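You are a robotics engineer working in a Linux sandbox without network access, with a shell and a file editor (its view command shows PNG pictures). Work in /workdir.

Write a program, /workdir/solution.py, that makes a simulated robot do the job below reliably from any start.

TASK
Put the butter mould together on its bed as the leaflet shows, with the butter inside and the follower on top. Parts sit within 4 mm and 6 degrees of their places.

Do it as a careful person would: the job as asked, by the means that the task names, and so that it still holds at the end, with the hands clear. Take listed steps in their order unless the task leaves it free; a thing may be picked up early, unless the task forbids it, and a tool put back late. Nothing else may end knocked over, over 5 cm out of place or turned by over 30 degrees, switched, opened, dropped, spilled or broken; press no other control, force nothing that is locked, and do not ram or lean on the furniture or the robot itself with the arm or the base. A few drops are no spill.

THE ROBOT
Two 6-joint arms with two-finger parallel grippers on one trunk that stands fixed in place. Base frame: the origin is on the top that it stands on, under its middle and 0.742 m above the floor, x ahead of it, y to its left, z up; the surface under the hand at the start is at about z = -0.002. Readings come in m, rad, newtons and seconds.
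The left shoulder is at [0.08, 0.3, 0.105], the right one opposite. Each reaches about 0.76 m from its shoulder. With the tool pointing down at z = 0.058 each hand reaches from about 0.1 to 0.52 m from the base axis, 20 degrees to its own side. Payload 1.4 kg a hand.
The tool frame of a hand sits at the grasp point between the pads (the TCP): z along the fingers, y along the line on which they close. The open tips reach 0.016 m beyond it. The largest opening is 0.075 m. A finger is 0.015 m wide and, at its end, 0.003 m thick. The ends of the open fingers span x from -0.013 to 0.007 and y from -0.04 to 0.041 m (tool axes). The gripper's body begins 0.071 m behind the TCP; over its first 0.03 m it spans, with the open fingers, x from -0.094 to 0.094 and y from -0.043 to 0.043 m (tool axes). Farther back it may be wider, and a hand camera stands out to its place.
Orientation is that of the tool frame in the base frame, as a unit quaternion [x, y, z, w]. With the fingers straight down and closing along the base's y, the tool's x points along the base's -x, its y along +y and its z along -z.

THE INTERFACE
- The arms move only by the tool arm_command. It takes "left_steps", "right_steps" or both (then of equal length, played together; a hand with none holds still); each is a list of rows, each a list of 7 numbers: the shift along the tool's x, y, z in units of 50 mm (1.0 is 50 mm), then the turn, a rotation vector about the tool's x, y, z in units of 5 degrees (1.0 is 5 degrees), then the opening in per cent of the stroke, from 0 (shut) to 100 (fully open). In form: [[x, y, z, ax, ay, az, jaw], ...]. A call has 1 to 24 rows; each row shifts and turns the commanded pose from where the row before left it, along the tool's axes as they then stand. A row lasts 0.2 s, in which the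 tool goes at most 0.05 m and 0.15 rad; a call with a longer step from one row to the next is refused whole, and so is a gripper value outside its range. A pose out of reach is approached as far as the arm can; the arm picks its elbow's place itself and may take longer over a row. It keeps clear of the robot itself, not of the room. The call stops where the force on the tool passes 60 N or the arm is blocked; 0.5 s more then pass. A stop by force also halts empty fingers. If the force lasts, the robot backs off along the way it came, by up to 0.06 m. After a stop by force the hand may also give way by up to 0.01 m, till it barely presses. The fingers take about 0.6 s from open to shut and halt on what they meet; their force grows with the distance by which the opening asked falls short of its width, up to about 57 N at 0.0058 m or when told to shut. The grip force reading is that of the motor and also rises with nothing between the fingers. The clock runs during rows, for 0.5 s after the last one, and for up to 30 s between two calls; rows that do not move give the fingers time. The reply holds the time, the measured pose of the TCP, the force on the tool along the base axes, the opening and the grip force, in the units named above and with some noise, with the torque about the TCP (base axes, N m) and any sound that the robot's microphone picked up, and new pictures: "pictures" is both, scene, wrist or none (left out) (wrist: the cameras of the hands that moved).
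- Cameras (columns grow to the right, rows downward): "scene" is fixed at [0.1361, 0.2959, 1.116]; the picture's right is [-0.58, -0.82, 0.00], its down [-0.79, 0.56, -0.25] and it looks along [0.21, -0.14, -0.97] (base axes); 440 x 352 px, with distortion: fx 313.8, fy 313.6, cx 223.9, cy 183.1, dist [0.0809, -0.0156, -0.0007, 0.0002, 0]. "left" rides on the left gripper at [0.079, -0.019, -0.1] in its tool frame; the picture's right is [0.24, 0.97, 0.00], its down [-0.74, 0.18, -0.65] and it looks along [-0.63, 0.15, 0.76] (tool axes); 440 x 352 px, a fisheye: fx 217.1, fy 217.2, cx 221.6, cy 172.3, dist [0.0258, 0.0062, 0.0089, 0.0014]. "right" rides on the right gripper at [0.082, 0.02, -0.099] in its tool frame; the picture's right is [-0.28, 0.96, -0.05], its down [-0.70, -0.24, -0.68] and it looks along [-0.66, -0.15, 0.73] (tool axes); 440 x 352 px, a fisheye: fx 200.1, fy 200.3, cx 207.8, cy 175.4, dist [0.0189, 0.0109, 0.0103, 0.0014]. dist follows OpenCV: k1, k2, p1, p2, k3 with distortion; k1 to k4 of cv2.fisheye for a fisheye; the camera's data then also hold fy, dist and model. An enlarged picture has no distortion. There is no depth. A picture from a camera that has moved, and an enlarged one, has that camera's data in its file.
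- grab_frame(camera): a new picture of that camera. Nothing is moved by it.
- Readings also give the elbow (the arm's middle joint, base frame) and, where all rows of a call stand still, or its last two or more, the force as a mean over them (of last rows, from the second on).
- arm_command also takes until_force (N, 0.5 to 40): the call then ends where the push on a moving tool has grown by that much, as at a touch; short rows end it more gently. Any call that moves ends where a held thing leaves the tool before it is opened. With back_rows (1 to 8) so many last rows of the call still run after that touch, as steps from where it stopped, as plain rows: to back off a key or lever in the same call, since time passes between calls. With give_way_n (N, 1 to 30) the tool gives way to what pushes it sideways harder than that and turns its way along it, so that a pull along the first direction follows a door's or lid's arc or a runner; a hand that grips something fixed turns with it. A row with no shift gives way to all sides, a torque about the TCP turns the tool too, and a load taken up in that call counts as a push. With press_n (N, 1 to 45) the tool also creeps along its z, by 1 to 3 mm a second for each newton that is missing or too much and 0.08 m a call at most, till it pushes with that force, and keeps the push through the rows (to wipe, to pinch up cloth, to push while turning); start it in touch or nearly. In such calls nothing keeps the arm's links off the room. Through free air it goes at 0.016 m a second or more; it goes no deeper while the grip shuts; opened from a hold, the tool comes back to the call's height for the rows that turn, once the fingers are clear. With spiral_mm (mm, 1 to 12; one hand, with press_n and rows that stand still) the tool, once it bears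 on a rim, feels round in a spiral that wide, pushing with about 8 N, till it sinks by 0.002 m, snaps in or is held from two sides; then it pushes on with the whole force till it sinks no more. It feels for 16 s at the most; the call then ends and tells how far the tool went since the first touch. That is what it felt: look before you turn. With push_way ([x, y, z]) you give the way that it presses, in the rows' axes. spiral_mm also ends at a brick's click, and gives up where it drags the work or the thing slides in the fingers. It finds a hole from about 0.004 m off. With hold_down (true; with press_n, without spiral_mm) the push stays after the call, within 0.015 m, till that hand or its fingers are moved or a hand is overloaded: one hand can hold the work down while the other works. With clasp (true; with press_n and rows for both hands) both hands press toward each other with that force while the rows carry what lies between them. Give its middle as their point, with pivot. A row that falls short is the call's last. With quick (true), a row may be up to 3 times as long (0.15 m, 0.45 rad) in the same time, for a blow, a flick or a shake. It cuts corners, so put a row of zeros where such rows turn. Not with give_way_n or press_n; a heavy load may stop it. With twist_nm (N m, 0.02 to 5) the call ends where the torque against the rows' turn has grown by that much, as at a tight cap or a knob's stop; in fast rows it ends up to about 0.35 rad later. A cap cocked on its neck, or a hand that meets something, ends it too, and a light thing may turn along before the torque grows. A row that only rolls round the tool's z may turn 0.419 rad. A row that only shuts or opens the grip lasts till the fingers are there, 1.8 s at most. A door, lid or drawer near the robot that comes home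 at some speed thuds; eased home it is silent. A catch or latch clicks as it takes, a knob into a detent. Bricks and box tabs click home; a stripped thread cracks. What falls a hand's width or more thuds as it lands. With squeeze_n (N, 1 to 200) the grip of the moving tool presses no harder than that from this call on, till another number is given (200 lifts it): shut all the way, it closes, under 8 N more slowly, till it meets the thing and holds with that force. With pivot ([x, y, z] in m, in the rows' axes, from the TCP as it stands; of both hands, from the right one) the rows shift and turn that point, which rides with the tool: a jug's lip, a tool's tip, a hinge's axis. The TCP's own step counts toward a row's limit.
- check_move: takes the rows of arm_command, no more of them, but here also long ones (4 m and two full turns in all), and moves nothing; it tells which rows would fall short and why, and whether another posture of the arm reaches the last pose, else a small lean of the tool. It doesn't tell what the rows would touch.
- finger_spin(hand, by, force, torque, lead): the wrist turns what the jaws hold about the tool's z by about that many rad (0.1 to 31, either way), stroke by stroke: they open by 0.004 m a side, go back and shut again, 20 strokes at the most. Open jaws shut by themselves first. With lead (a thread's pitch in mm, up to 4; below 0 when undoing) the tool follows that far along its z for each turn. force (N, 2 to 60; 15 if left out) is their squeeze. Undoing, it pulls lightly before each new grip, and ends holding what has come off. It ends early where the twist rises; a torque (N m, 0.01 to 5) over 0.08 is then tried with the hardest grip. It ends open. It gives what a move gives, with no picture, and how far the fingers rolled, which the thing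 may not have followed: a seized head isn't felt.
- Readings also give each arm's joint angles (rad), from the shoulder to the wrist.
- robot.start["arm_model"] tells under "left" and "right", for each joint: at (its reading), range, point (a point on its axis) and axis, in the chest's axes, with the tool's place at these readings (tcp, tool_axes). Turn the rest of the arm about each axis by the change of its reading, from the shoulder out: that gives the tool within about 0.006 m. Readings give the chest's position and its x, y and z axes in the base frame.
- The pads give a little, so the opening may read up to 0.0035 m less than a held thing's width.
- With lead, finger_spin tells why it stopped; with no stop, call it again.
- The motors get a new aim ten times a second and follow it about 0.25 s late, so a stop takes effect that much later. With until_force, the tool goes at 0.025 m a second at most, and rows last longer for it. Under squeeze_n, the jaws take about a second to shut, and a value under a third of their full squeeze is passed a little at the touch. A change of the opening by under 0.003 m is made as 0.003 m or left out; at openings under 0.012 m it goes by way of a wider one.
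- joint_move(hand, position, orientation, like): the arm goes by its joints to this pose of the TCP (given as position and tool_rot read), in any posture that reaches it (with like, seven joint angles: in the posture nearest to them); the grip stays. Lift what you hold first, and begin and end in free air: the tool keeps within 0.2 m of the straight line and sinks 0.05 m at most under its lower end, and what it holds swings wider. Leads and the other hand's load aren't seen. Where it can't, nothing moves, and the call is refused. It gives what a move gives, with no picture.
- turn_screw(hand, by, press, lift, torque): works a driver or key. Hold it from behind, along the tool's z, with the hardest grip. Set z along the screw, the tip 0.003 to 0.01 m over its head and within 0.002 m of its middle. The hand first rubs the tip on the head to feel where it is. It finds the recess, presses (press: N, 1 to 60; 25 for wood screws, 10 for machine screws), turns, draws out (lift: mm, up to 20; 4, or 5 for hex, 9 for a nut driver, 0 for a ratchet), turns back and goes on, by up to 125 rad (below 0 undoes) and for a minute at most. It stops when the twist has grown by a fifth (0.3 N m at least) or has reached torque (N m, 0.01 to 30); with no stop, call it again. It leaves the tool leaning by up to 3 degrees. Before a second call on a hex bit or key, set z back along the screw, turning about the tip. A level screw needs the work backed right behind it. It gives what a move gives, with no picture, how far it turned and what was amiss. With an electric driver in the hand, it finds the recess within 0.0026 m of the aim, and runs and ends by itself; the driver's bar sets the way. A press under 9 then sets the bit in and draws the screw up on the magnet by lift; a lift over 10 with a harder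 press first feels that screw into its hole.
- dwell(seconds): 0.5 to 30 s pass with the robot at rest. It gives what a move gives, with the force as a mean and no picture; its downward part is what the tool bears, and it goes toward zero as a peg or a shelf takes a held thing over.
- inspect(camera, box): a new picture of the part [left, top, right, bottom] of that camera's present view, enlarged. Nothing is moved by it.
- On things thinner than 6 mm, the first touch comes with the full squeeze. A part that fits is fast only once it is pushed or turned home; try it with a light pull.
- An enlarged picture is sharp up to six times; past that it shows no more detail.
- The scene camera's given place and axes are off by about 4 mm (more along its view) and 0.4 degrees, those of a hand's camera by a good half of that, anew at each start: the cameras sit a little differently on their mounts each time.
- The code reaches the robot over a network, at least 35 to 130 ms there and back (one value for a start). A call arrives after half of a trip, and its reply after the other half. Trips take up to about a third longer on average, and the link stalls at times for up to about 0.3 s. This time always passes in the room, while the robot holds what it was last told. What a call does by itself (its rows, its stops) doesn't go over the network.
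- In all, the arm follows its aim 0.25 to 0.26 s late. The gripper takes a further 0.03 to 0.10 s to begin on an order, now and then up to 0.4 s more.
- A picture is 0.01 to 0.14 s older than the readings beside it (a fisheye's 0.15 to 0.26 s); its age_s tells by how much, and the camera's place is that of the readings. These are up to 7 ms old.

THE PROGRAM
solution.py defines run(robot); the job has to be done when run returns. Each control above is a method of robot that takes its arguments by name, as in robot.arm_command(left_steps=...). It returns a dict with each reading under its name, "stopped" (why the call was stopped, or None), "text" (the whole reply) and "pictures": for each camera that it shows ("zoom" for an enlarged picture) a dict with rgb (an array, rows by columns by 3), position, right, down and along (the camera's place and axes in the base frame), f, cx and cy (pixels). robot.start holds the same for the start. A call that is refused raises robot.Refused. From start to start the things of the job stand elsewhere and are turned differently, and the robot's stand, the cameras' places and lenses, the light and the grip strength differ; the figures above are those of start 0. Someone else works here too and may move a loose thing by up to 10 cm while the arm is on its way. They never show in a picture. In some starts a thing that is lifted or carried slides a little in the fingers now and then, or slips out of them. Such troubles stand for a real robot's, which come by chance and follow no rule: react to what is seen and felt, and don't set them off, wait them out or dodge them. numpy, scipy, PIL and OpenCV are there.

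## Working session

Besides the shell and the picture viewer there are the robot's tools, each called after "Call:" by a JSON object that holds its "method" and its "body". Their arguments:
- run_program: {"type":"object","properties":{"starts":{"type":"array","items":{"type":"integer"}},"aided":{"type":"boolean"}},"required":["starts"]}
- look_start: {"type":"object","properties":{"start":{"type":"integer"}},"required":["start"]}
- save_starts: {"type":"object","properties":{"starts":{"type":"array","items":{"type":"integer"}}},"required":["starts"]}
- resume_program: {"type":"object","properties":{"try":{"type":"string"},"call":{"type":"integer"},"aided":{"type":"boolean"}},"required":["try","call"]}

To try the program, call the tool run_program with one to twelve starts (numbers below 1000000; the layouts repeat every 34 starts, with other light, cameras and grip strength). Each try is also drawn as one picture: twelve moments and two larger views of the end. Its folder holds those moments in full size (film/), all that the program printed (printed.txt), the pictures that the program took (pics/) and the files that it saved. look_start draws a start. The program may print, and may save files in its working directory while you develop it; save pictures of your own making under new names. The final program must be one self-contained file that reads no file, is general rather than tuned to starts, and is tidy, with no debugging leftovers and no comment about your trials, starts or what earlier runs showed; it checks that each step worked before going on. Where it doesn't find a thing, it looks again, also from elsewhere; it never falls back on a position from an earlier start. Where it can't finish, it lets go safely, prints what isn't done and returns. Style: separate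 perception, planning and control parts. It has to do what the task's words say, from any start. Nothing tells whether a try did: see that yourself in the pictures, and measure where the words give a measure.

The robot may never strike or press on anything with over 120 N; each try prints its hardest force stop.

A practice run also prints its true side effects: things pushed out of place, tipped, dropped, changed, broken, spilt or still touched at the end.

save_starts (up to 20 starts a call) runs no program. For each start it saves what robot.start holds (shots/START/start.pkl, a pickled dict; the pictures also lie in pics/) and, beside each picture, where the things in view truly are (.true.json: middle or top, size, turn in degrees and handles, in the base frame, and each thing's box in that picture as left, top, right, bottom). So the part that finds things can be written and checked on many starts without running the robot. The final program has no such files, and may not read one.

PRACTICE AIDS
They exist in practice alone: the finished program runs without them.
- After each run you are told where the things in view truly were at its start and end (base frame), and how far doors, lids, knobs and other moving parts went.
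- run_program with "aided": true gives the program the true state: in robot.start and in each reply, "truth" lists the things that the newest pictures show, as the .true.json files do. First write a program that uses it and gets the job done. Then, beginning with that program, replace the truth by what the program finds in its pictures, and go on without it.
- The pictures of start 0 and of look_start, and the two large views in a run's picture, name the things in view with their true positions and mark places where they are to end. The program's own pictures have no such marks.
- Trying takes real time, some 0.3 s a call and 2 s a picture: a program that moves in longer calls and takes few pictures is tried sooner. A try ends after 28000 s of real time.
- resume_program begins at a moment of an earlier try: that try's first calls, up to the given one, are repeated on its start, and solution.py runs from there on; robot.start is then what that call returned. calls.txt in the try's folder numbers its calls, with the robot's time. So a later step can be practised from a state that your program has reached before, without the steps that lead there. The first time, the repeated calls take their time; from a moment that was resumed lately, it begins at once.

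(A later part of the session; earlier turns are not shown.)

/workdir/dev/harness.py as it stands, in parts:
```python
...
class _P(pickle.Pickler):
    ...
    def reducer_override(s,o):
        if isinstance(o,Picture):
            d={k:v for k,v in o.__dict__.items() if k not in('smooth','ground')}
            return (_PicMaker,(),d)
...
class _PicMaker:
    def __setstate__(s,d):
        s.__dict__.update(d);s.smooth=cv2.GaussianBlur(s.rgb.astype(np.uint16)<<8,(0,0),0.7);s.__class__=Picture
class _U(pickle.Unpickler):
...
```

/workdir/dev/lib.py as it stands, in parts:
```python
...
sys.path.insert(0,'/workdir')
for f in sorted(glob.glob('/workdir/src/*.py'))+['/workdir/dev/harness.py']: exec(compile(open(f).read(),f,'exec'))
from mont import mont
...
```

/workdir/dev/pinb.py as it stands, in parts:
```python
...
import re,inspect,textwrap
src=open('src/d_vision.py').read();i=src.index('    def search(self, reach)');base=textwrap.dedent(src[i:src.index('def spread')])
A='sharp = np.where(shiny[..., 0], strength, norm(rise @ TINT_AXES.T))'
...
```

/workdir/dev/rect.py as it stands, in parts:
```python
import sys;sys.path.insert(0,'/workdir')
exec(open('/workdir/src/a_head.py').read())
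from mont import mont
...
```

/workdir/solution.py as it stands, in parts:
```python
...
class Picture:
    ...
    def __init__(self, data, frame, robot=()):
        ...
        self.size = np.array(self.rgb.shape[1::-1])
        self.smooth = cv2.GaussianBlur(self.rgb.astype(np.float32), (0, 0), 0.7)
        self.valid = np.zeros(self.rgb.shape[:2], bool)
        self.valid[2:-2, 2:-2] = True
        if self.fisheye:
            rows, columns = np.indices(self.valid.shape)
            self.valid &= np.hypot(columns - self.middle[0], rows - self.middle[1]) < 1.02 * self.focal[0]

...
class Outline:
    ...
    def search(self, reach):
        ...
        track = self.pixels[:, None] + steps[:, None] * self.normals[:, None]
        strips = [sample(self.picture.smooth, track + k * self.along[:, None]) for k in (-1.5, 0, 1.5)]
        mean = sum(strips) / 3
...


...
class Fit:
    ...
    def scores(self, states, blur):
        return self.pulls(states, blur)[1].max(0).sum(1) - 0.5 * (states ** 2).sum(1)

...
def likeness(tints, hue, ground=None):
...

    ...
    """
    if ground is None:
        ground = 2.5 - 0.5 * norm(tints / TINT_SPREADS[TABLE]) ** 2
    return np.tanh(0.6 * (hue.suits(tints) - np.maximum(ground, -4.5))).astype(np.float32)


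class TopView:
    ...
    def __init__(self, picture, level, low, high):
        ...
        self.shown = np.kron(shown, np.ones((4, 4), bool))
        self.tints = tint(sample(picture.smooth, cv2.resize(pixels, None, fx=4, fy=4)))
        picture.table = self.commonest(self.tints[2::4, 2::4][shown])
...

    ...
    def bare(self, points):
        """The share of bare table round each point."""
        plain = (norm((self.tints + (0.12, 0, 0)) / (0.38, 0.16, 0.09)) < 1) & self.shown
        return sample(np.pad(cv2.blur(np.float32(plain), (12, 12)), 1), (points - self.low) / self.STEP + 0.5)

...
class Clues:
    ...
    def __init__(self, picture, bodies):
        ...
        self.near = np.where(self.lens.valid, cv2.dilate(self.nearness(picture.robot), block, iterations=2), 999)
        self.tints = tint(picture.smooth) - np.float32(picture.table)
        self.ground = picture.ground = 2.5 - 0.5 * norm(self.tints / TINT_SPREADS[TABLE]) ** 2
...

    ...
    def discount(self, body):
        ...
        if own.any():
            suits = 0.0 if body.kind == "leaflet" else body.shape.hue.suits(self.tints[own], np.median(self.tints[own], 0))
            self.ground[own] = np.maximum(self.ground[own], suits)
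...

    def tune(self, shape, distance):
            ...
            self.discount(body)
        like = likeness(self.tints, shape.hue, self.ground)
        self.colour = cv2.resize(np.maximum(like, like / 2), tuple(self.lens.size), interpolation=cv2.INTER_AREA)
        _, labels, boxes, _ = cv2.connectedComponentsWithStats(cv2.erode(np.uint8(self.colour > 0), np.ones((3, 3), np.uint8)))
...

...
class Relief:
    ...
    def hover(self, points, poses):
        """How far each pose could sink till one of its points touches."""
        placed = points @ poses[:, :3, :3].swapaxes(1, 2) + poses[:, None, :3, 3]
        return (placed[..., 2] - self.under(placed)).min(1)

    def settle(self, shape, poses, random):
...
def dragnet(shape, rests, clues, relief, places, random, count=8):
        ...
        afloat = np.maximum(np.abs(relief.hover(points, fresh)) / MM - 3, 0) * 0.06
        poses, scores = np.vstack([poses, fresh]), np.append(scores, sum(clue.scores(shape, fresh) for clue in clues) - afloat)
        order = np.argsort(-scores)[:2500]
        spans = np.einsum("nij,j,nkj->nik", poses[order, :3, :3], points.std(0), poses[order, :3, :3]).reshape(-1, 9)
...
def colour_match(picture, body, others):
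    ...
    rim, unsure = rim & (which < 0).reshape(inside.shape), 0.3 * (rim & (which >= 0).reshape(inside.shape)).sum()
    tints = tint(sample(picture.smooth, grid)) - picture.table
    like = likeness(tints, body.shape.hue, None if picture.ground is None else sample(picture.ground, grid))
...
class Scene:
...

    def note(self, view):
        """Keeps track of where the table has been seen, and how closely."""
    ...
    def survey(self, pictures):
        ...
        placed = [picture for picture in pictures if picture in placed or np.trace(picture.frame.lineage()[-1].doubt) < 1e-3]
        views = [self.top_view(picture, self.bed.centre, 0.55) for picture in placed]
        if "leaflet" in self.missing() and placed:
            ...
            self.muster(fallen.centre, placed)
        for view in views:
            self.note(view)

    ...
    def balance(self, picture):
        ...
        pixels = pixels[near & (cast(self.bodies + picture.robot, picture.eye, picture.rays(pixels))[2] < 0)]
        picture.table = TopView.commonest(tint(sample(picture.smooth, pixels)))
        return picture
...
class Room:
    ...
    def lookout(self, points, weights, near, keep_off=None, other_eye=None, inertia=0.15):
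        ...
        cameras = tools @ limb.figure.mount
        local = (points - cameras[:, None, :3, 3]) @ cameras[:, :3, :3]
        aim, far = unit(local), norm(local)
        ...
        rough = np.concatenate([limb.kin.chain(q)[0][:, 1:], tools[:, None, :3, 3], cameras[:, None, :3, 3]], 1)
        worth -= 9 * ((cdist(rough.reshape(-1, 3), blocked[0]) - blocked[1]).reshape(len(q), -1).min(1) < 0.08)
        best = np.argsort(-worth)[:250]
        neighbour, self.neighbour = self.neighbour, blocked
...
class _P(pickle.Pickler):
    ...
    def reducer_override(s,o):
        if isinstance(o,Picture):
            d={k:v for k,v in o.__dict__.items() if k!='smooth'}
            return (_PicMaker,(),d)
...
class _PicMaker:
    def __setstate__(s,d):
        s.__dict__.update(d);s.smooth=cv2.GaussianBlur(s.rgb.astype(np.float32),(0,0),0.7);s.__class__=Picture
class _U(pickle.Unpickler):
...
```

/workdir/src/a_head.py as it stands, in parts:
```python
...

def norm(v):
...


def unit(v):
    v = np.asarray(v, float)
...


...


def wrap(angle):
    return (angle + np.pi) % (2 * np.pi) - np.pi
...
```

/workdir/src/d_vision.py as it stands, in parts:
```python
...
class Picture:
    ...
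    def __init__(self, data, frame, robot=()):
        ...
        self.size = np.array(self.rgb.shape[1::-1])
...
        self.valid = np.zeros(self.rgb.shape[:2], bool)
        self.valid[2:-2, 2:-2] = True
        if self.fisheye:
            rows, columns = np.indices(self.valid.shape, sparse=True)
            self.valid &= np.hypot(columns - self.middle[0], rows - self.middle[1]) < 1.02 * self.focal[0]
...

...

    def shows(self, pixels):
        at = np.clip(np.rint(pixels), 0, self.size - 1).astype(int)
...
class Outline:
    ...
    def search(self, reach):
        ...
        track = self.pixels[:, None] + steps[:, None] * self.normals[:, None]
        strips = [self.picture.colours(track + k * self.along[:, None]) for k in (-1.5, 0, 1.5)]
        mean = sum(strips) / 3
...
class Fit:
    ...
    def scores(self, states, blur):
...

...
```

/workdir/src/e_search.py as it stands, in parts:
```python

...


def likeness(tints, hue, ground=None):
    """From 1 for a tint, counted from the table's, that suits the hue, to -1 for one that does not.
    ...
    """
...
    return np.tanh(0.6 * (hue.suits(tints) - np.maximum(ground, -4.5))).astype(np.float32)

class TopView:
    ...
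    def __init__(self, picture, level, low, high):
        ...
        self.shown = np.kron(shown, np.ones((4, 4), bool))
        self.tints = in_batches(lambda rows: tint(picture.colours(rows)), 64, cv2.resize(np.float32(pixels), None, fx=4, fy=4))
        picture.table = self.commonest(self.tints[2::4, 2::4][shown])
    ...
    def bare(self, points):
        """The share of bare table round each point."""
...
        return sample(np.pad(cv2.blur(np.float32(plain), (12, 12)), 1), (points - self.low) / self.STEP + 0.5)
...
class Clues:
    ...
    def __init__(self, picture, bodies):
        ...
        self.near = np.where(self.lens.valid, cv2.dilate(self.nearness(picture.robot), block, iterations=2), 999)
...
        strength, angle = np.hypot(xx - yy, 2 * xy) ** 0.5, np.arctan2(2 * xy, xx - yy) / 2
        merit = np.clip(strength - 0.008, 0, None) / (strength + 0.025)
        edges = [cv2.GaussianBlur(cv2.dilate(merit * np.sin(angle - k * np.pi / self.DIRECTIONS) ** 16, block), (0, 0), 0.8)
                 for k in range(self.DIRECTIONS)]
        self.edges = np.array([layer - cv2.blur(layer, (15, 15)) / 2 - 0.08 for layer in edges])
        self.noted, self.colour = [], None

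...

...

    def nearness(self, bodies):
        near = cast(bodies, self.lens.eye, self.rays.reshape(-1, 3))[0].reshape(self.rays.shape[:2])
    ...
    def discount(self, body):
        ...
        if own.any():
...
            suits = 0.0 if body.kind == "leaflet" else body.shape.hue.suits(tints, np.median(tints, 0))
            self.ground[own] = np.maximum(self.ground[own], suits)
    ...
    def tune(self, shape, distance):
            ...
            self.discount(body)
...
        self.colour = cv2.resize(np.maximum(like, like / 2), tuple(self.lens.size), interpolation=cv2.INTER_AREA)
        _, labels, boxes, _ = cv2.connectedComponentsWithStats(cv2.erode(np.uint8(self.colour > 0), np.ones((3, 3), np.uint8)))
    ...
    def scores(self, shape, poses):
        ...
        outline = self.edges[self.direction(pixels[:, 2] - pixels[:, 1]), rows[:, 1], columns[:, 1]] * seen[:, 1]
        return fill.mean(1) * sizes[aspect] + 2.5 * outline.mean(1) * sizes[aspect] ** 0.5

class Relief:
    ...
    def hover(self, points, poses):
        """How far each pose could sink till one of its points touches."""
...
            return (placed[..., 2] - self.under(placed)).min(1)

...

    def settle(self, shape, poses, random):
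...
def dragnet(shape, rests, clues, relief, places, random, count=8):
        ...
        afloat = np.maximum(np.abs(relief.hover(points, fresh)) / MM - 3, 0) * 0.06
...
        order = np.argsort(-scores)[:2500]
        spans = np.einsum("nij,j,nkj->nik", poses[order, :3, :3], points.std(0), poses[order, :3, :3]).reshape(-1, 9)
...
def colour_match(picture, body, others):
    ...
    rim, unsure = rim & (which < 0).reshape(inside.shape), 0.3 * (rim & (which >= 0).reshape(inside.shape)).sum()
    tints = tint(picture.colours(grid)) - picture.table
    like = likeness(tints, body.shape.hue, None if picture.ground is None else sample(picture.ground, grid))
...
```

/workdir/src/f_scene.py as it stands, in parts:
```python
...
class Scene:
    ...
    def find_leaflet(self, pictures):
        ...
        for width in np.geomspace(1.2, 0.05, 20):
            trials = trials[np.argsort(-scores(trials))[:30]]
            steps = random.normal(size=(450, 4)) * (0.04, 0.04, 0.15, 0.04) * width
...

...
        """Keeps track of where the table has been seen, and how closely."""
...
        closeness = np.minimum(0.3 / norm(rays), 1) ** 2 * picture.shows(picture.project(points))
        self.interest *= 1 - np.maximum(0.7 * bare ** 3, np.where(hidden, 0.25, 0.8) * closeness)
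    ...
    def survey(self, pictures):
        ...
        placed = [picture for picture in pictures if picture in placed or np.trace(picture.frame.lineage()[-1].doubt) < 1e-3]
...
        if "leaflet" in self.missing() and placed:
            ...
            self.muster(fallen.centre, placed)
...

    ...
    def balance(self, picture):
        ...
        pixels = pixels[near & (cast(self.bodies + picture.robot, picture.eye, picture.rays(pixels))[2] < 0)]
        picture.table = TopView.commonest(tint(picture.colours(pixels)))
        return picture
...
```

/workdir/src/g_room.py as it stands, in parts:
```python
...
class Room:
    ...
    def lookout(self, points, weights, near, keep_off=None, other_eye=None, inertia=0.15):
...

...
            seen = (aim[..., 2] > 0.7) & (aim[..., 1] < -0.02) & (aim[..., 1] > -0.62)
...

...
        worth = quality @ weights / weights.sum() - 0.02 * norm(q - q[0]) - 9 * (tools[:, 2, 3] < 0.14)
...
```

```bash
cd /workdir && cp -r src /tmp/src_026 && cat > /tmp/e.py <<'EOF'
exec(open('/workdir/dev/ed.py').read())
between('a_head.py','def unit(v):','def wrap(angle)','''def norm(v):
    return np.sqrt(np.einsum("...i,...i->...", v, v))


def unit(v):
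    v = np.asarray(v, float)
    return v / np.maximum(norm(v), 1e-12)[..., None]


def in_batches(function, size, *arrays):
    """Applies a function to so many rows of the arrays at a time, which spares memory."""
    return np.concatenate([function(*(array[first:first + size] for array in arrays))
                           for first in range(0, max(len(arrays[0]), 1), size)])


''')
sub('d_vision.py','''        self.smooth = cv2.GaussianBlur(self.rgb.astype(np.float32), (0, 0), 0.7)
''','''        self.smooth = cv2.GaussianBlur(self.rgb.astype(np.uint16) << 8, (0, 0), 0.7)
''')
sub('d_vision.py','np.indices(self.valid.shape)','np.indices(self.valid.shape, sparse=True)')
sub('d_vision.py','''    def shows(self, pixels):''','''    def colours(self, pixels):
        return sample(self.smooth, pixels) / np.float32(256)

    def shows(self, pixels):''')
sub('d_vision.py','sample(self.picture.smooth, track + k * self.along[:, None])','self.picture.colours(track + k * self.along[:, None])')
sub('d_vision.py','''        return self.pulls(states, blur)[1].max(0).sum(1) - 0.5 * (states ** 2).sum(1)''','''        return in_batches(lambda some: self.pulls(some, blur)[1].max(0).sum(1), 50, states) - 0.5 * (states ** 2).sum(1)''')
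sub('e_search.py','tint(sample(picture.smooth, cv2.resize(pixels, None, fx=4, fy=4)))','in_batches(lambda rows: tint(picture.colours(rows)), 64, cv2.resize(np.float32(pixels), None, fx=4, fy=4))')
sub('e_search.py','''        plain = (norm((self.tints + (0.12, 0, 0)) / (0.38, 0.16, 0.09)) < 1) & self.shown''','''        plain = in_batches(lambda rows: norm((rows + (0.12, 0, 0)) / (0.38, 0.16, 0.09)) < 1, 64, self.tints) & self.shown''')
sub('e_search.py','''def likeness(tints, hue, ground=None):''','''def suits_table(tints):
    return 2.5 - 0.5 * norm(tints / TINT_SPREADS[TABLE]) ** 2


def likeness(tints, hue, ground=None):''')
sub('e_search.py','''    if ground is None:
        ground = 2.5 - 0.5 * norm(tints / TINT_SPREADS[TABLE]) ** 2
''','''    ground = suits_table(tints) if ground is None else ground
''')
between('e_search.py','        self.tints = tint(picture.smooth) - np.float32(picture.table)','        strength, angle =','''        self.tints = in_batches(lambda rows: np.float16(tint(rows / np.float32(256)) - picture.table), 64, picture.smooth)
        self.ground = picture.ground = in_batches(suits_table, 64, self.tints)
        xx, xy, yy = self.slope_products(picture.smooth)
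''')
sub('e_search.py','''    def nearness(self, bodies):''','''    def slope_products(self, image):
        """The means, in each coarse cell, of the products xx, xy and yy of the tint's slopes."""
        def products(level, *slopes):
            dx, dy = (slope / (level + np.float32(2560)) @ TINT_AXES.T for slope in slopes)
            fine = np.stack([np.einsum("...i,...i->...", a, b) for a, b in ((dx, dx), (dx, dy), (dy, dy))], -1)
            return cv2.resize(fine, None, fx=1 / self.TIMES, fy=1 / self.TIMES, interpolation=cv2.INTER_AREA)

        rises = (cv2.Sobel(np.int16(image >> 3), -1, *way) for way in ((1, 0), (0, 1)))
        return np.moveaxis(in_batches(products, 32 * self.TIMES, cv2.blur(image, (9, 9)), *rises), 2, 0)

    def nearness(self, bodies):''')
sub('e_search.py','''body.shape.hue.suits(self.tints[own], np.median(self.tints[own], 0))''','''body.shape.hue.suits(tints, np.median(tints, 0))''')
sub('e_search.py','''            suits = 0.0 if''','''            tints = np.float32(self.tints[own])
            suits = 0.0 if''')
sub('e_search.py','''        like = likeness(self.tints, shape.hue, self.ground)
''','''        like = in_batches(lambda tints, ground: likeness(np.float32(tints), shape.hue, ground), 64, self.tints, self.ground)
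''')
sub('e_search.py','''        placed = points @ poses[:, :3, :3].swapaxes(1, 2) + poses[:, None, :3, 3]
        return (placed[..., 2] - self.under(placed)).min(1)
''','''        def drops(some):
            placed = points @ some[:, :3, :3].swapaxes(1, 2) + some[:, None, :3, 3]
            return (placed[..., 2] - self.under(placed)).min(1)

        return in_batches(drops, 500, poses)
''')
sub('e_search.py','''        poses, scores = np.vstack([poses, fresh]), np.append(scores, sum(clue.scores(shape, fresh) for clue in clues) - afloat)
''','''        merits = in_batches(lambda some: sum(clue.scores(shape, some) for clue in clues), 300, fresh)
        poses, scores = np.vstack([poses, fresh]), np.append(scores, merits - afloat)
''')
sub('e_search.py','tint(sample(picture.smooth, grid))','tint(picture.colours(grid))')
sub('f_scene.py','tint(sample(picture.smooth, pixels))','tint(picture.colours(pixels))')
between('f_scene.py','    def note(self, view):','        closeness =','''    def note(self, picture, bare):
        """Keeps track of where the table has been seen, and how closely."""
        points = np.pad(self.cells, ((0, 0), (0, 0), (0, 1)), constant_values=self.level + 0.008)
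        rays = points - picture.eye
        hidden = cast(self.bodies + picture.robot, picture.eye, rays.reshape(-1, 3))[0].reshape(bare.shape) > 1
''')
sub('f_scene.py','views = [self.top_view(picture, self.bed.centre, 0.55) for picture in placed]','bare = {picture: self.top_view(picture, self.bed.centre, 0.55).bare(self.cells) for picture in placed}')
sub('f_scene.py','''        for view in views:
            self.note(view)''','''        for picture in placed:
            self.note(picture, bare[picture])''')
between('g_room.py','        local = (points - cameras[:, None, :3, 3]) @ cameras[:, :3, :3]','        worth = quality @','''
        def sights(some):
            local = (points - some[:, None, :3, 3]) @ some[:, :3, :3]
            aim, far, above = unit(local), norm(local), some[:, None, 2, 3] - points[:, 2]
            seen = (aim[..., 2] > 0.7) & (aim[..., 1] < -0.02) & (aim[..., 1] > -0.62)
            return np.float32(seen * np.minimum(near / far, 1) ** 1.5 * np.clip(above / far / 0.6, 0, 1))

        quality = in_batches(sights, 200, cameras)
''')
sub('g_room.py','''        worth -= 9 * ((cdist(rough.reshape(-1, 3), blocked[0]) - blocked[1]).reshape(len(q), -1).min(1) < 0.08)
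''','''        apart = in_batches(lambda some: (cdist(some, blocked[0]) - blocked[1]).min(1), 1000, rough.reshape(-1, 3))
        worth -= 9 * (apart.reshape(len(q), -1).min(1) < 0.08)
''')
sub('/workdir/dev/harness.py','cv2.GaussianBlur(s.rgb.astype(np.float32),(0,0),0.7)','cv2.GaussianBlur(s.rgb.astype(np.uint16)<<8,(0,0),0.7)')
sub('/workdir/dev/harness.py',"if k!='smooth'","if k not in('smooth','ground')")
EOF
python /tmp/e.py; grep -n "smooth" src/*.py dev/lib.py dev/det2.py; export OMP_NUM_THREADS=1 OPENBLAS_NUM_THREADS=1; time python dev/mem.py
```

```text
src/d_vision.py:20:        self.smooth = cv2.GaussianBlur(self.rgb.astype(np.uint16) << 8, (0, 0), 0.7)
src/d_vision.py:70:        return sample(self.smooth, pixels) / np.float32(256)
src/e_search.py:115:        self.tints = in_batches(lambda rows: np.float16(tint(rows / np.float32(256)) - picture.table), 64, picture.smooth)
src/e_search.py:117:        xx, xy, yy = self.slope_products(picture.smooth)
bare 12
imports 96 ['RssAnon:\t   48404 kB\n']
loaded 214 63 4
after 346 346
.cast own 6 tot 172 39.3s
TopView.__init__ own 28 tot 92 1.1s
TopView.guesses own 0 tot 74 1.7s
Fit.search own 9 tot 168 22.0s
Fit.refine own 3 tot 167 29.1s
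Scene.register own 3 tot 68 1.1s
Scene.find_bed own 28 tot 92 9.9s
Scene.weigh own 9 tot 168 46.6s
Scene.find_holder own 24 tot 88 10.1s
TopView.bare own 6 tot 79 0.1s
Scene.find_leaflet own 109 tot 173 1.1s
Clues.__init__ own 48 tot 182 1.4s
Relief.__init__ own 4 tot 170 0.1s
Clues.discount own 7 tot 172 2.4s
Clues.tune own 15 tot 183 3.7s
Relief.hover own 1 tot 175 1.1s
Relief.settle own 16 tot 187 1.0s
Clues.scores own 3 tot 176 15.6s
.dragnet own 21 tot 187 18.7s
Scene.seek own 28 tot 187 60.7s
Scene.note own 2 tot 165 0.2s
Scene.survey own 124 tot 187 84.6s
Room.clearance own 19 tot 33 1.1s
Router.costs own 20 tot 33 0.9s
Router.search own 20 tot 33 0.6s
Room.lookout own 19 tot 32 0.3s
Room.path own 11 tot 25 0.3s
346 346
real	1m28.341s
user	1m24.964s
sys	0m0.469s
```

```bash
cd /workdir && cat > /tmp/e.py <<'EOF'
exec(open('/workdir/dev/ed.py').read())
sub('f_scene.py','trials[np.argsort(-scores(trials))[:30]]','trials[np.argsort(-in_batches(scores, 250, trials))[:30]]')
between('e_search.py','        edges = [cv2.GaussianBlur(cv2.dilate(merit','        self.noted,','''        edges = (cv2.GaussianBlur(cv2.dilate(merit * np.sin(angle - k * np.pi / self.DIRECTIONS) ** 16, block), (0, 0), 0.8)
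                 for k in range(self.DIRECTIONS))
        self.edges = np.array([np.float16(layer - cv2.blur(layer, (15, 15)) / 2 - 0.08) for layer in edges])
''')
sub('e_search.py','2.5 * outline.mean(1) *','2.5 * outline.mean(1, np.float32) *')
between('e_search.py','        def products(level, *slopes):','    def nearness','''        def products(rows):
            strip = np.float32(image[np.clip(np.arange(rows[0] - 4, rows[-1] + 5), 0, len(image) - 1)]) / 256
            level = cv2.blur(strip, (9, 9)) + 10
            dx, dy = ((cv2.Sobel(strip, -1, *way) / 8 / level)[4:-4] @ TINT_AXES.T for way in ((1, 0), (0, 1)))
            fine = np.stack([(a * b).sum(2) for a, b in ((dx, dx), (dx, dy), (dy, dy))], -1)
            return cv2.resize(fine, None, fx=1 / self.TIMES, fy=1 / self.TIMES, interpolation=cv2.INTER_AREA)

        return np.moveaxis(in_batches(products, 32 * self.TIMES, np.arange(len(image))), 2, 0)

''')
EOF
python /tmp/e.py; export OMP_NUM_THREADS=1 OPENBLAS_NUM_THREADS=1; (python dev/mem.py | tail -22 > /tmp/m.txt &) ; time python dev/det2.py 018_341 018_348 018_364 2>&1 | cut -c1-250; cat /tmp/m.txt; X="LEG|BRING|placed" W=110 ./lg.sh 026_354
```

```text
018_341 47s but 4 fol 4 blo 3 bar 3 bar 4 pin 3 pin 5 
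018_348 44s but 7 fol 5 blo 5 bar 9 bar 10 pin 3 pin 8 
018_364 40s but 7 fol 5 blo -1000 bar 8 bar 5 pin 9 pin 6 
Scene.find_bed own 28 tot 92 9.4s
Scene.weigh own 9 tot 154 44.0s
Scene.find_holder own 24 tot 88 10.2s
TopView.bare own 6 tot 79 0.1s
Scene.find_leaflet own 16 tot 80 1.0s
Clues.__init__ own 26 tot 150 1.8s
Relief.__init__ own 4 tot 156 0.1s
Clues.discount own 7 tot 158 2.5s
Clues.tune own 15 tot 168 3.9s
Relief.hover own 1 tot 160 1.1s
Relief.settle own 16 tot 173 1.0s
Clues.scores own 3 tot 162 15.8s
.dragnet own 21 tot 173 19.0s
Scene.seek own 28 tot 173 58.6s
Scene.note own 2 tot 151 0.2s
Scene.survey own 109 tot 173 82.5s
Room.clearance own 19 tot 33 1.0s
Router.costs own 20 tot 33 0.8s
Router.search own 20 tot 33 0.6s
Room.lookout own 19 tot 32 0.3s
Room.path own 11 tot 25 0.3s
331 331
== 026_354
43 402 survey [] 1.07
43 403 LEG side left 0.29 <3.7 0.0 54.2 177.3 0.0 -31.3> <477.1 103.9 0.8 0.4 -0.0 -140.2> <332.0 277.4 10.2 -
63 707 BRING False 0.08 <5.7 0.3 53.1 177.3 -0.4 -31.0> <332.0 277.4 10.2 -0.0 -0.0 -138.0>
99 779 placed side True [-0.55 -0.34 0.16] 0.04
105 790 LEG side right 3.89 <31.6 0.0 53.4 173.9 0.0 -46.6> <511.5 62.7 0.4 0.1 0.2 -140.2> <140.0 -70.0 -4.8 
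130 836 BRING False 3.12 <31.0 -0.2 53.1 -173.2 0.5 46.8> <140.0 -70.0 -4.8 -0.0 -0.0 -150.0>
153 890 placed side True [-0.31 0.30 -0.04] 0.19
159 900 LEG side left 0.19 <-3.7 0.0 54.2 0.0 160.0 0.0> <140.7 -70.1 -4.8 0.3 -0.4 -149.9> <385.5 218.1 10.2 
180 938 BRING False 0.12 <-5.3 -0.2 53.1 -0.2 160.1 0.4> <385.5 218.1 10.2 0.0 0.0 42.0>
214 1011 placed side True [-0.17 -0.24 0.20] 0.05
220 1023 LEG end left 0.04 <2.4 -0.0 51.5 -179.3 0.0 15.7> <389.6 116.5 0.6 0.0 -1.0 -140.1> <404.5 289.0 19.8
239 1054 BRING False 0.02 <2.5 0.2 50.9 178.9 0.2 -15.7> <404.5 289.0 19.8 0.0 0.0 132.0>
282 1143 placed end True [1.67 0.07 -0.13] 1.09
288 1152 LEG end left 0.11 <2.4 -0.0 51.5 -179.3 0.0 15.7> <479.8 192.0 0.2 0.2 -0.3 -137.5> <312.4 206.0 19.8
305 1179 BRING False 0.02 <3.8 0.3 50.1 178.9 0.5 -15.3> <312.4 206.0 19.8 0.0 0.0 132.0>
344 1260 placed end True [-0.17 0.03 -0.07] 1.11
350 1271 LEG bar right 4.29 <-2.1 0.0 20.8 0.0 180.0 0.0> <271.1 -103.9 -5.1 -0.7 -0.7 67.4> <168.6 -100.0 -4.
372 1309 BRING False 4.29 <-3.1 0.9 19.7 0.6 180.0 0.5> <168.6 -100.0 -4.8 0.0 0.0 0.0>
394 1352 placed bar True [-0.44 -0.81 -0.04] 0.71
400 1362 LEG bar left 1.79 <-2.1 0.0 20.8 0.0 180.0 0.0> <167.9 -100.8 -5.4 -0.7 -0.2 -0.1> <231.1 258.5 43.1 
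421 1398 BRING False 1.84 <-2.1 -0.3 21.2 0.5 179.8 1.1> <231.1 258.5 43.1 0.0 0.0 -48.0>
451 1463 placed bar True [-0.19 0.64 0.13] 0.67
457 1473 PUSH bar 33.79 left 0.61
483 1521 CLEAR bar 8.84 butter
483 1521 LEG butter left 0.00 <1.0 -0.0 46.5 180.0 -0.0 0.0> <283.4 386.8 -4.4 -0.2 1.2 -138.5> <169.9 -70.4 -
505 1560 BRING False 0.00 <1.0 0.5 46.1 177.9 1.1 4.7> <260.2 -10.4 -4.2 0.2 -1.2 -138.5>
523 1598 placed butter True [-0.59 0.03 -0.06] 2.22
529 1607 LEG bar right 2.99 <-3.4 0.0 20.5 0.0 170.0 0.0> <455.1 -73.3 -4.9 -0.5 -0.2 29.4> <258.6 -130.0 -4.8
553 1644 BRING False 3.08 <-3.6 0.3 18.5 0.8 169.4 -0.1> <258.6 -130.0 -4.8 0.0 0.0 0.0>
574 1682 placed bar True [0.32 -0.07 0.38] 0.28
580 1690 LEG bar left 0.44 <-7.1 0.0 22.8 177.3 0.0 31.3> <258.8 -130.2 -5.4 -1.0 -0.2 0.1> <382.7 352.0 43.1 
599 1724 BRING False 0.13 <-7.1 0.4 21.1 175.9 -0.1 32.5> <382.7 352.0 43.1 0.0 0.0 -48.0>
632 1854 placed bar True [0.23 -0.57 -0.03] 0.64
637 1862 LEG pin right 2.82 <5.5 1.5 8.3 18.3 -139.0 6.7> <147.3 18.7 6.0 47.3 -69.3 31.6> <334.1 144.4 93.1 1
663 1898 BRING False 1.63 <5.7 1.7 8.0 17.0 -138.9 6.2> <334.1 144.4 93.1 1.7 -1.4 162.0>
690 1945 placed pin True [1.38 1.80 -0.80] 0.34
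696 1954 LEG pin left 3.68 <7.5 -2.0 6.4 -159.8 21.0 66.2> <196.1 235.9 5.9 -78.3 -52.3 -90.2> <464.2 261.7 93
723 1990 BRING False 1.61 <9.4 -2.2 10.9 -160.5 21.4 67.4> <464.2 261.7 93.1 1.7 -1.0 147.0>
746 2027 placed pin True [-0.97 -0.12 1.71] 0.09
751 2034 LEG butter left 1.14 <-2.4 0.0 50.4 0.0 170.0 0.0> <260.6 -9.9 -4.4 -0.4 0.3 -137.7> <358.8 247.8 52.
773 2067 BRING False 1.07 <-2.5 -0.2 53.7 -1.6 172.5 0.4> <358.8 247.8 52.9 0.0 0.0 42.0>
797 2113 placed butter True [-0.65 -0.40 -0.03] 0.30
803 2122 LEG follower left 0.17 <-0.0 -3.7 55.2 -116.4 116.4 20.5> <332.3 529.9 -5.2 0.2 0.1 -8.9> <358.5 248.
822 2149 BRING False 0.09 <-0.0 -3.5 55.4 -116.2 116.4 20.5> <358.5 248.1 70.0 -0.0 -0.0 -138.0>
848 2193 placed follower True [-0.34 -1.04 1.15] 0.61
891 2256 PUSH pin 2.29 right 1.54
962 2366 END <358.8 247.8 18.7 -0.0 -0.0 -138.0> 1.07 sid 0.4/0.2 sid 0.8/0.2 end 1.2/0.4 end 1.6/1.8 fol 1.0/
962 2366 TIME real 2366 wait 1855 sim 1270
real	2m12.645s
user	2m8.560s
sys	0m0.309s
```

Call:
{"method": "run_program", "body": {"starts": [349,350,351,352,353,355,356,358,359], "aided": true}}

```text
start 349: the program ran to its end; ended at 1024 s after 1003 calls; force stops 0; side effects: none; picture: runs/027_start349/film.png
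truly, at the start (base frame, m): long mould side middle [0.441, -0.018, 0.031], turned -137.0 degrees; short mould end middle [0.439, 0.061, 0.027], turned 43.0 degrees; tie bar middle [0.021, -0.113, 0.006], turned 137.0 degrees; brass pin middle [0.153, 0.218, 0.001], turned -171.0 degrees; long mould side middle [0.473, -0.053, 0.031], turned -137.0 degrees; short mould end middle [0.362, -0.01, 0.027], turned 43.0 degrees; tie bar middle [0.193, -0.208, 0.006], turned 133.0 degrees; butter pat middle [0.569, 0.188, 0.024], turned -112.0 degrees; knobbed follower middle [0.239, 0.296, 0.02], turned -24.0 degrees; marble slab middle [0.566, 0.227, -0.002], turned 175.0 degrees; buttermilk jug middle [0.216, -0.462, 0.1], turned 67.0 degrees; board holder middle [0.437, -0.013, 0.003], turned -137.0 degrees
truly, at the end (base frame, m): long mould side middle [0.293, 0.165, 0.039], turned -137.0 degrees; short mould end middle [0.358, 0.177, 0.043], turned -47.0 degrees; tie bar middle [0.26, 0.086, 0.048], turned -138.0 degrees; brass pin middle [0.41, 0.155, 0.035], turned 33.0 degrees; long mould side middle [0.342, 0.113, 0.039], turned 43.0 degrees; short mould end middle [0.277, 0.102, 0.043], turned -47.0 degrees; tie bar middle [0.373, 0.194, 0.048], turned -137.0 degrees; brass pin middle [0.295, 0.046, 0.035], turned -86.0 degrees; butter pat middle [0.315, 0.139, 0.038], turned -138.0 degrees; knobbed follower middle [0.318, 0.139, 0.085], turned -137.0 degrees; buttermilk jug middle [0.216, -0.462, 0.1], turned 67.0 degrees; board holder middle [0.437, -0.013, 0.003], turned -138.0 degrees; marble slab middle [0.566, 0.228, -0.002], turned 175.0 degrees; pin holder middle [0.134, 0.079, 0.038], turned -168.0 degrees
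The mould is put together.

start 350: the simulator could not run this start; take another

start 351: the program ran to its end; ended at 825 s after 819 calls; force stops 0; side effects: none; picture: runs/027_start351/film.png
truly, at the start (base frame, m): long mould side middle [0.521, 0.177, 0.032], turned -128.0 degrees; short mould end middle [0.505, 0.259, 0.028], turned 52.0 degrees; tie bar middle [0.352, -0.094, 0.006], turned -118.0 degrees; brass pin middle [0.169, 0.279, 0.001], turned 116.0 degrees; long mould side middle [0.56, 0.147, 0.032], turned -128.0 degrees; short mould end middle [0.438, 0.171, 0.028], turned 52.0 degrees; tie bar middle [0.387, 0.029, 0.006], turned 32.0 degrees; brass pin middle [0.282, 0.107, 0.001], turned 67.0 degrees; butter pat middle [0.322, 0.521, 0.017], turned 50.0 degrees; knobbed follower middle [0.585, 0.494, 0.025], turned -177.0 degrees; buttermilk jug middle [0.408, -0.434, 0.099], turned 22.0 degrees; board holder middle [0.516, 0.181, 0.003], turned -128.0 degrees; marble slab middle [0.496, 0.438, -0.002], turned -90.0 degrees; pin holder middle [0.182, 0.119, 0.016], turned -88.0 degrees; butter mould leaflet middle [0.822, 0.452, 0.136], turned -117.0 degrees
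truly, at the end (base frame, m): long mould side middle [0.317, 0.281, 0.041], turned -121.0 degrees; short mould end middle [0.32, 0.211, 0.045], turned -31.0 degrees; tie bar middle [0.391, 0.332, 0.05], turned -121.0 degrees; brass pin middle [0.439, 0.303, 0.036], turned 23.0 degrees; long mould side middle [0.381, 0.243, 0.041], turned 59.0 degrees; short mould end middle [0.379, 0.311, 0.045], turned -31.0 degrees; tie bar middle [0.307, 0.191, 0.05], turned -121.0 degrees; brass pin middle [0.355, 0.163, 0.036], turned 84.0 degrees; butter pat middle [0.347, 0.263, 0.039], turned -121.0 degrees; knobbed follower middle [0.349, 0.261, 0.089], turned 59.0 degrees; buttermilk jug middle [0.408, -0.434, 0.099], turned 22.0 degrees; marble slab middle [0.496, 0.437, -0.002], turned -90.0 degrees; pin holder middle [0.182, 0.119, 0.016], turned -88.0 degrees; board holder middle [0.515, 0.18, 0.003], turned -128.0 degrees
The mould is put together.

start 352: the program ran to its end; ended at 905 s after 888 calls; force stops 0; side effects: terrace water jug was pushed out of place; picture: runs/027_start352/film.png
truly, at the start (base frame, m): long mould side middle [0.469, -0.097, 0.03], turned -150.0 degrees; short mould end middle [0.485, -0.019, 0.026], turned 30.0 degrees; tie bar middle [0.205, -0.055, 0.006], turned -128.0 degrees; brass pin middle [0.056, -0.122, 0.001], turned -128.0 degrees; long mould side middle [0.493, -0.138, 0.03], turned -150.0 degrees; short mould end middle [0.394, -0.072, 0.026], turned 30.0 degrees; tie bar middle [0.318, -0.207, 0.006], turned -139.0 degrees; brass pin middle [0.284, -0.036, 0.001], turned -110.0 degrees; butter pat middle [0.266, 0.264, 0.016], turned 35.0 degrees; knobbed follower middle [0.592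, 0.257, 0.024], turned -160.0 degrees; board holder middle [0.466, -0.092, 0.003], turned -150.0 degrees; buttermilk jug middle [0.18, -0.482, 0.099], turned 81.0 degrees; marble slab middle [0.65, 0.183, -0.002], turned -123.0 degrees; pin holder middle [0.129, 0.033, 0.009], turned -140.0 degrees
truly, at the end (base frame, m): long mould side middle [0.318, 0.156, 0.039], turned -141.0 degrees; short mould end middle [0.383, 0.164, 0.043], turned -50.0 degrees; tie bar middle [0.28, 0.08, 0.047], turned -140.0 degrees; brass pin middle [0.434, 0.139, 0.034], turned -17.0 degrees; long mould side middle [0.363, 0.103, 0.039], turned 39.0 degrees; short mould end middle [0.298, 0.094, 0.043], turned 130.0 degrees; tie bar middle [0.4, 0.18, 0.047], turned -140.0 degrees; brass pin middle [0.315, 0.039, 0.034], turned -53.0 degrees; knobbed follower middle [0.341, 0.129, 0.084], turned -141.0 degrees; board holder middle [0.466, -0.092, 0.003], turned -150.0 degrees; pin holder middle [0.129, 0.033, 0.009], turned -140.0 degrees
Not in place: end.

start 353: the program ran to its end; ended at 1078 s after 838 calls; force stops 0; side effects: none; picture: runs/027_start353/film.png
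truly, at the start (base frame, m): long mould side middle [0.523, 0.079, 0.038], turned -131.0 degrees; short mould end middle [0.513, 0.164, 0.034], turned 48.0 degrees; tie bar middle [0.355, -0.011, 0.012], turned -120.0 degrees; brass pin middle [0.193, 0.206, 0.006], turned 23.0 degrees; long mould side middle [0.562, 0.045, 0.038], turned -132.0 degrees; short mould end middle [0.438, 0.079, 0.034], turned 48.0 degrees; tie bar middle [0.241, -0.149, 0.012], turned -127.0 degrees; brass pin middle [0.104, 0.199, 0.006], turned 161.0 degrees; butter pat middle [0.563, 0.351, 0.031], turned -107.0 degrees; knobbed follower middle [0.278, 0.404, 0.027], turned 156.0 degrees; buttermilk jug middle [0.392, -0.43, 0.104], turned 42.0 degrees; marble slab middle [0.56, 0.337, 0.003], turned -112.0 degrees; board holder middle [0.519, 0.083, 0.009], turned -132.0 degrees; pin holder middle [0.153, 0.093, 0.016], turned -105.0 degrees; butter mould leaflet middle [0.827, 0.383, 0.13], turned -128.0 degrees
truly, at the end (base frame, m): long mould side middle [0.335, 0.237, 0.048], turned -126.0 degrees; short mould end middle [0.401, 0.263, 0.052], turned -36.0 degrees; tie bar middle [0.415, 0.284, 0.057], turned -126.0 degrees; brass pin middle [0.362, 0.112, 0.043], turned -145.0 degrees; long mould side middle [0.396, 0.192, 0.048], turned 54.0 degrees; short mould end middle [0.33, 0.166, 0.052], turned -36.0 degrees; tie bar middle [0.316, 0.146, 0.057], turned -126.0 degrees; brass pin middle [0.104, 0.199, 0.006], turned 161.0 degrees; butter pat middle [0.563, 0.351, 0.031], turned -107.0 degrees; knobbed follower middle [0.278, 0.404, 0.027], turned 156.0 degrees; buttermilk jug middle [0.392, -0.43, 0.104], turned 42.0 degrees; marble slab middle [0.56, 0.337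, 0.003], turned -112.0 degrees; pin holder middle [0.153, 0.093, 0.016], turned -105.0 degrees
831 Trouble('the hands cannot get at what comes next')
Not in place: pin, butter, follower.

start 355: the program ran to its end; ended at 1149 s after 1154 calls; force stops 0; side effects: none; picture: runs/027_start355/film.png
truly, at the start (base frame, m): long mould side middle [0.323, -0.19, 0.03], turned 166.0 degrees; short mould end middle [0.386, -0.147, 0.026], turned -14.0 degrees; tie bar middle [0.269, 0.26, 0.006], turned -43.0 degrees; brass pin middle [0.206, -0.003, 0.001], turned -173.0 degrees; long mould side middle [0.311, -0.235, 0.03], turned 166.0 degrees; short mould end middle [0.287, -0.121, 0.026], turned -14.0 degrees; tie bar middle [0.144, -0.12, 0.006], turned -118.0 degrees; brass pin middle [0.328, 0.148, 0.001], turned 74.0 degrees; butter pat middle [0.405, 0.251, 0.016], turned -48.0 degrees; knobbed follower middle [0.541, 0.227, 0.019], turned -80.0 degrees; board holder middle [0.324, -0.184, 0.003], turned 166.0 degrees; butter mould leaflet middle [0.735, -0.262, 0.123], turned -172.0 degrees; marble slab middle [0.601, -0.04, -0.002], turned -129.0 degrees; pin holder middle [0.1, 0.12, 0.01], turned -167.0 degrees
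truly, at the end (base frame, m): long mould side middle [0.344, 0.096, 0.038], turned 178.0 degrees; short mould end middle [0.396, 0.059, 0.042], turned 87.0 degrees; tie bar middle [0.266, 0.066, 0.047], turned 177.0 degrees; brass pin middle [0.417, 0.007, 0.034], turned 105.0 degrees; long mould side middle [0.34, 0.027, 0.038], turned -2.0 degrees; short mould end middle [0.288, 0.063, 0.042], turned 87.0 degrees; tie bar middle [0.418, 0.059, 0.047], turned 178.0 degrees; brass pin middle [0.264, 0.014, 0.034], turned 0.0 degrees; knobbed follower middle [0.342, 0.062, 0.082], turned 178.0 degrees; board holder middle [0.324, -0.185, 0.003], turned 166.0 degrees; marble slab middle [0.601, -0.04, -0.002], turned -129.0 degrees; pin holder middle [0.1, 0.12, 0.01], turned -167.0 degrees
1147 Trouble('the hands cannot get at what comes next')
Not in place: side.

start 356: the program ran to its end; ended at 628 s after 582 calls; force stops 0; side effects: none; picture: runs/027_start356/film.png
truly, at the start (base frame, m): long mould side middle [0.488, -0.096, 0.034], turned -97.0 degrees; short mould end middle [0.434, -0.035, 0.03], turned 83.0 degrees; tie bar middle [0.362, -0.258, 0.009], turned -92.0 degrees; brass pin middle [0.268, 0.087, 0.004], turned -124.0 degrees; long mould side middle [0.536, -0.101, 0.034], turned -97.0 degrees; short mould end middle [0.421, -0.142, 0.03], turned 83.0 degrees; tie bar middle [0.412, -0.411, 0.009], turned 155.0 degrees; brass pin middle [0.295, -0.344, 0.004], turned -161.0 degrees; butter pat middle [0.469, 0.166, 0.027], turned 116.0 degrees; knobbed follower middle [0.143, 0.144, 0.023], turned -153.0 degrees; pin holder middle [0.23, -0.245, 0.012], turned -122.0 degrees; marble slab middle [0.442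, 0.118, 0.001], turned -122.0 degrees; board holder middle [0.482, -0.095, 0.006], turned -97.0 degrees; butter mould leaflet middle [0.664, 0.254, 0.123], turned -97.0 degrees; buttermilk jug middle [0.604, -0.639, 0.102], turned 103.0 degrees
truly, at the end (base frame, m): long mould side middle [0.264, -0.067, 0.043], turned -99.0 degrees; short mould end middle [0.309, -0.017, 0.047], turned -8.0 degrees; tie bar middle [0.289, -0.151, 0.052], turned -98.0 degrees; brass pin middle [0.268, 0.087, 0.004], turned -124.0 degrees; long mould side middle [0.336, -0.077, 0.043], turned 81.0 degrees; short mould end middle [0.291, -0.129, 0.047], turned -8.0 degrees; tie bar middle [0.343, -0.455, 0.009], turned 156.0 degrees; brass pin middle [0.286, -0.348, 0.004], turned 150.0 degrees; butter pat middle [0.469, 0.166, 0.027], turned 116.0 degrees; knobbed follower middle [0.143, 0.144, 0.023], turned -153.0 degrees; pin holder middle [0.23, -0.245, 0.012], turned -122.0 degrees; board holder middle [0.482, -0.093, 0.006], turned -97.0 degrees; marble slab middle [0.442, 0.118, 0.001], turned -122.0 degrees; butter mould leaflet middle [0.664, 0.254, 0.123], turned -97.0 degrees
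575 Trouble('the bar is not where it was')
Not in place: bar, pin, butter, follower.

start 358: the program ran to its end; ended at 2067 s after 1985 calls; force stops 0; side effects: none; picture: runs/027_start358/film.png
truly, at the start (base frame, m): long mould side middle [0.474, 0.083, 0.029], turned -120.0 degrees; short mould end middle [0.448, 0.163, 0.025], turned 60.0 degrees; tie bar middle [0.33, -0.103, 0.002], turned -116.0 degrees; brass pin middle [0.181, -0.048, -0.003], turned -25.0 degrees; long mould side middle [0.517, 0.057, 0.029], turned -120.0 degrees; short mould end middle [0.391, 0.067, 0.025], turned 60.0 degrees; tie bar middle [0.232, -0.198, 0.002], turned 89.0 degrees; brass pin middle [0.35, -0.031, -0.003], turned 57.0 degrees; butter pat middle [0.559, 0.252, 0.014], turned -130.0 degrees; knobbed follower middle [0.381, 0.382, 0.017], turned 40.0 degrees; marble slab middle [0.506, 0.338, -0.006], turned -131.0 degrees; buttermilk jug middle [0.303, -0.463, 0.095], turned 68.0 degrees; board holder middle [0.468, 0.086, -0.001], turned -120.0 degrees; pin holder middle [0.14, 0.041, 0.006], turned -102.0 degrees; butter mould leaflet middle [0.798, 0.287, 0.124], turned -117.0 degrees
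truly, at the end (base frame, m): long mould side middle [0.283, 0.184, 0.038], turned -122.0 degrees; short mould end middle [0.151, -0.119, 0.02], turned -14.0 degrees; tie bar middle [0.33, -0.103, 0.002], turned -116.0 degrees; brass pin middle [0.181, -0.048, -0.003], turned -25.0 degrees; long mould side middle [0.232, 0.292, 0.024], turned 61.0 degrees; short mould end middle [0.345, 0.215, 0.042], turned -32.0 degrees; tie bar middle [0.232, -0.198, 0.002], turned 89.0 degrees; brass pin middle [0.35, -0.031, -0.003], turned 57.0 degrees; butter pat middle [0.559, 0.252, 0.014], turned -130.0 degrees; knobbed follower middle [0.381, 0.382, 0.017], turned 40.0 degrees; buttermilk jug middle [0.303, -0.463, 0.095], turned 68.0 degrees; marble slab middle [0.506, 0.338, -0.006], turned -131.0 degrees; pin holder middle [0.14, 0.041, 0.006], turned -102.0 degrees
1946 Trouble('the side does not go in')
Not in place: side, end, bar, pin, butter, follower.

start 359: the program ran to its end; ended at 1011 s after 959 calls; force stops 0; side effects: none; picture: runs/027_start359/film.png
truly, at the start (base frame, m): long mould side middle [0.576, 0.252, 0.028], turned -116.0 degrees; short mould end middle [0.547, 0.323, 0.024], turned 64.0 degrees; tie bar middle [0.245, 0.0, 0.004], turned -120.0 degrees; brass pin middle [0.222, 0.311, -0.001], turned -72.0 degrees; long mould side middle [0.618, 0.232, 0.028], turned -116.0 degrees; short mould end middle [0.502, 0.232, 0.024], turned 64.0 degrees; tie bar middle [0.253, -0.145, 0.004], turned -77.0 degrees; brass pin middle [0.143, 0.35, -0.001], turned 78.0 degrees; butter pat middle [0.481, 0.014, 0.022], turned 48.0 degrees; knobbed follower middle [0.366, 0.412, 0.017], turned -23.0 degrees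; board holder middle [0.571, 0.255, 0.001], turned -116.0 degrees; buttermilk jug middle [0.231, -0.421, 0.098], turned 62.0 degrees; marble slab middle [0.448, 0.044, -0.004], turned -158.0 degrees; pin holder middle [0.147, 0.06, 0.007], turned -125.0 degrees; butter mould leaflet middle [0.829, 0.22, 0.134], turned -127.0 degrees
truly, at the end (base frame, m): long mould side middle [0.29, 0.205, 0.036], turned -133.0 degrees; short mould end middle [0.279, 0.142, 0.04], turned -43.0 degrees; tie bar middle [0.366, 0.238, 0.044], turned -132.0 degrees; brass pin middle [0.302, 0.092, 0.031], turned 58.0 degrees; long mould side middle [0.34, 0.159, 0.036], turned 47.0 degrees; short mould end middle [0.352, 0.221, 0.04], turned -43.0 degrees; tie bar middle [0.264, 0.127, 0.044], turned -133.0 degrees; brass pin middle [0.404, 0.204, 0.031], turned 63.0 degrees; knobbed follower middle [0.315, 0.183, 0.08], turned -133.0 degrees; buttermilk jug middle [0.231, -0.421, 0.098], turned 62.0 degrees; board holder middle [0.562, 0.258, 0.001], turned -116.0 degrees; marble slab middle [0.448, 0.044, -0.003], turned -158.0 degrees
The mould is put together.
```

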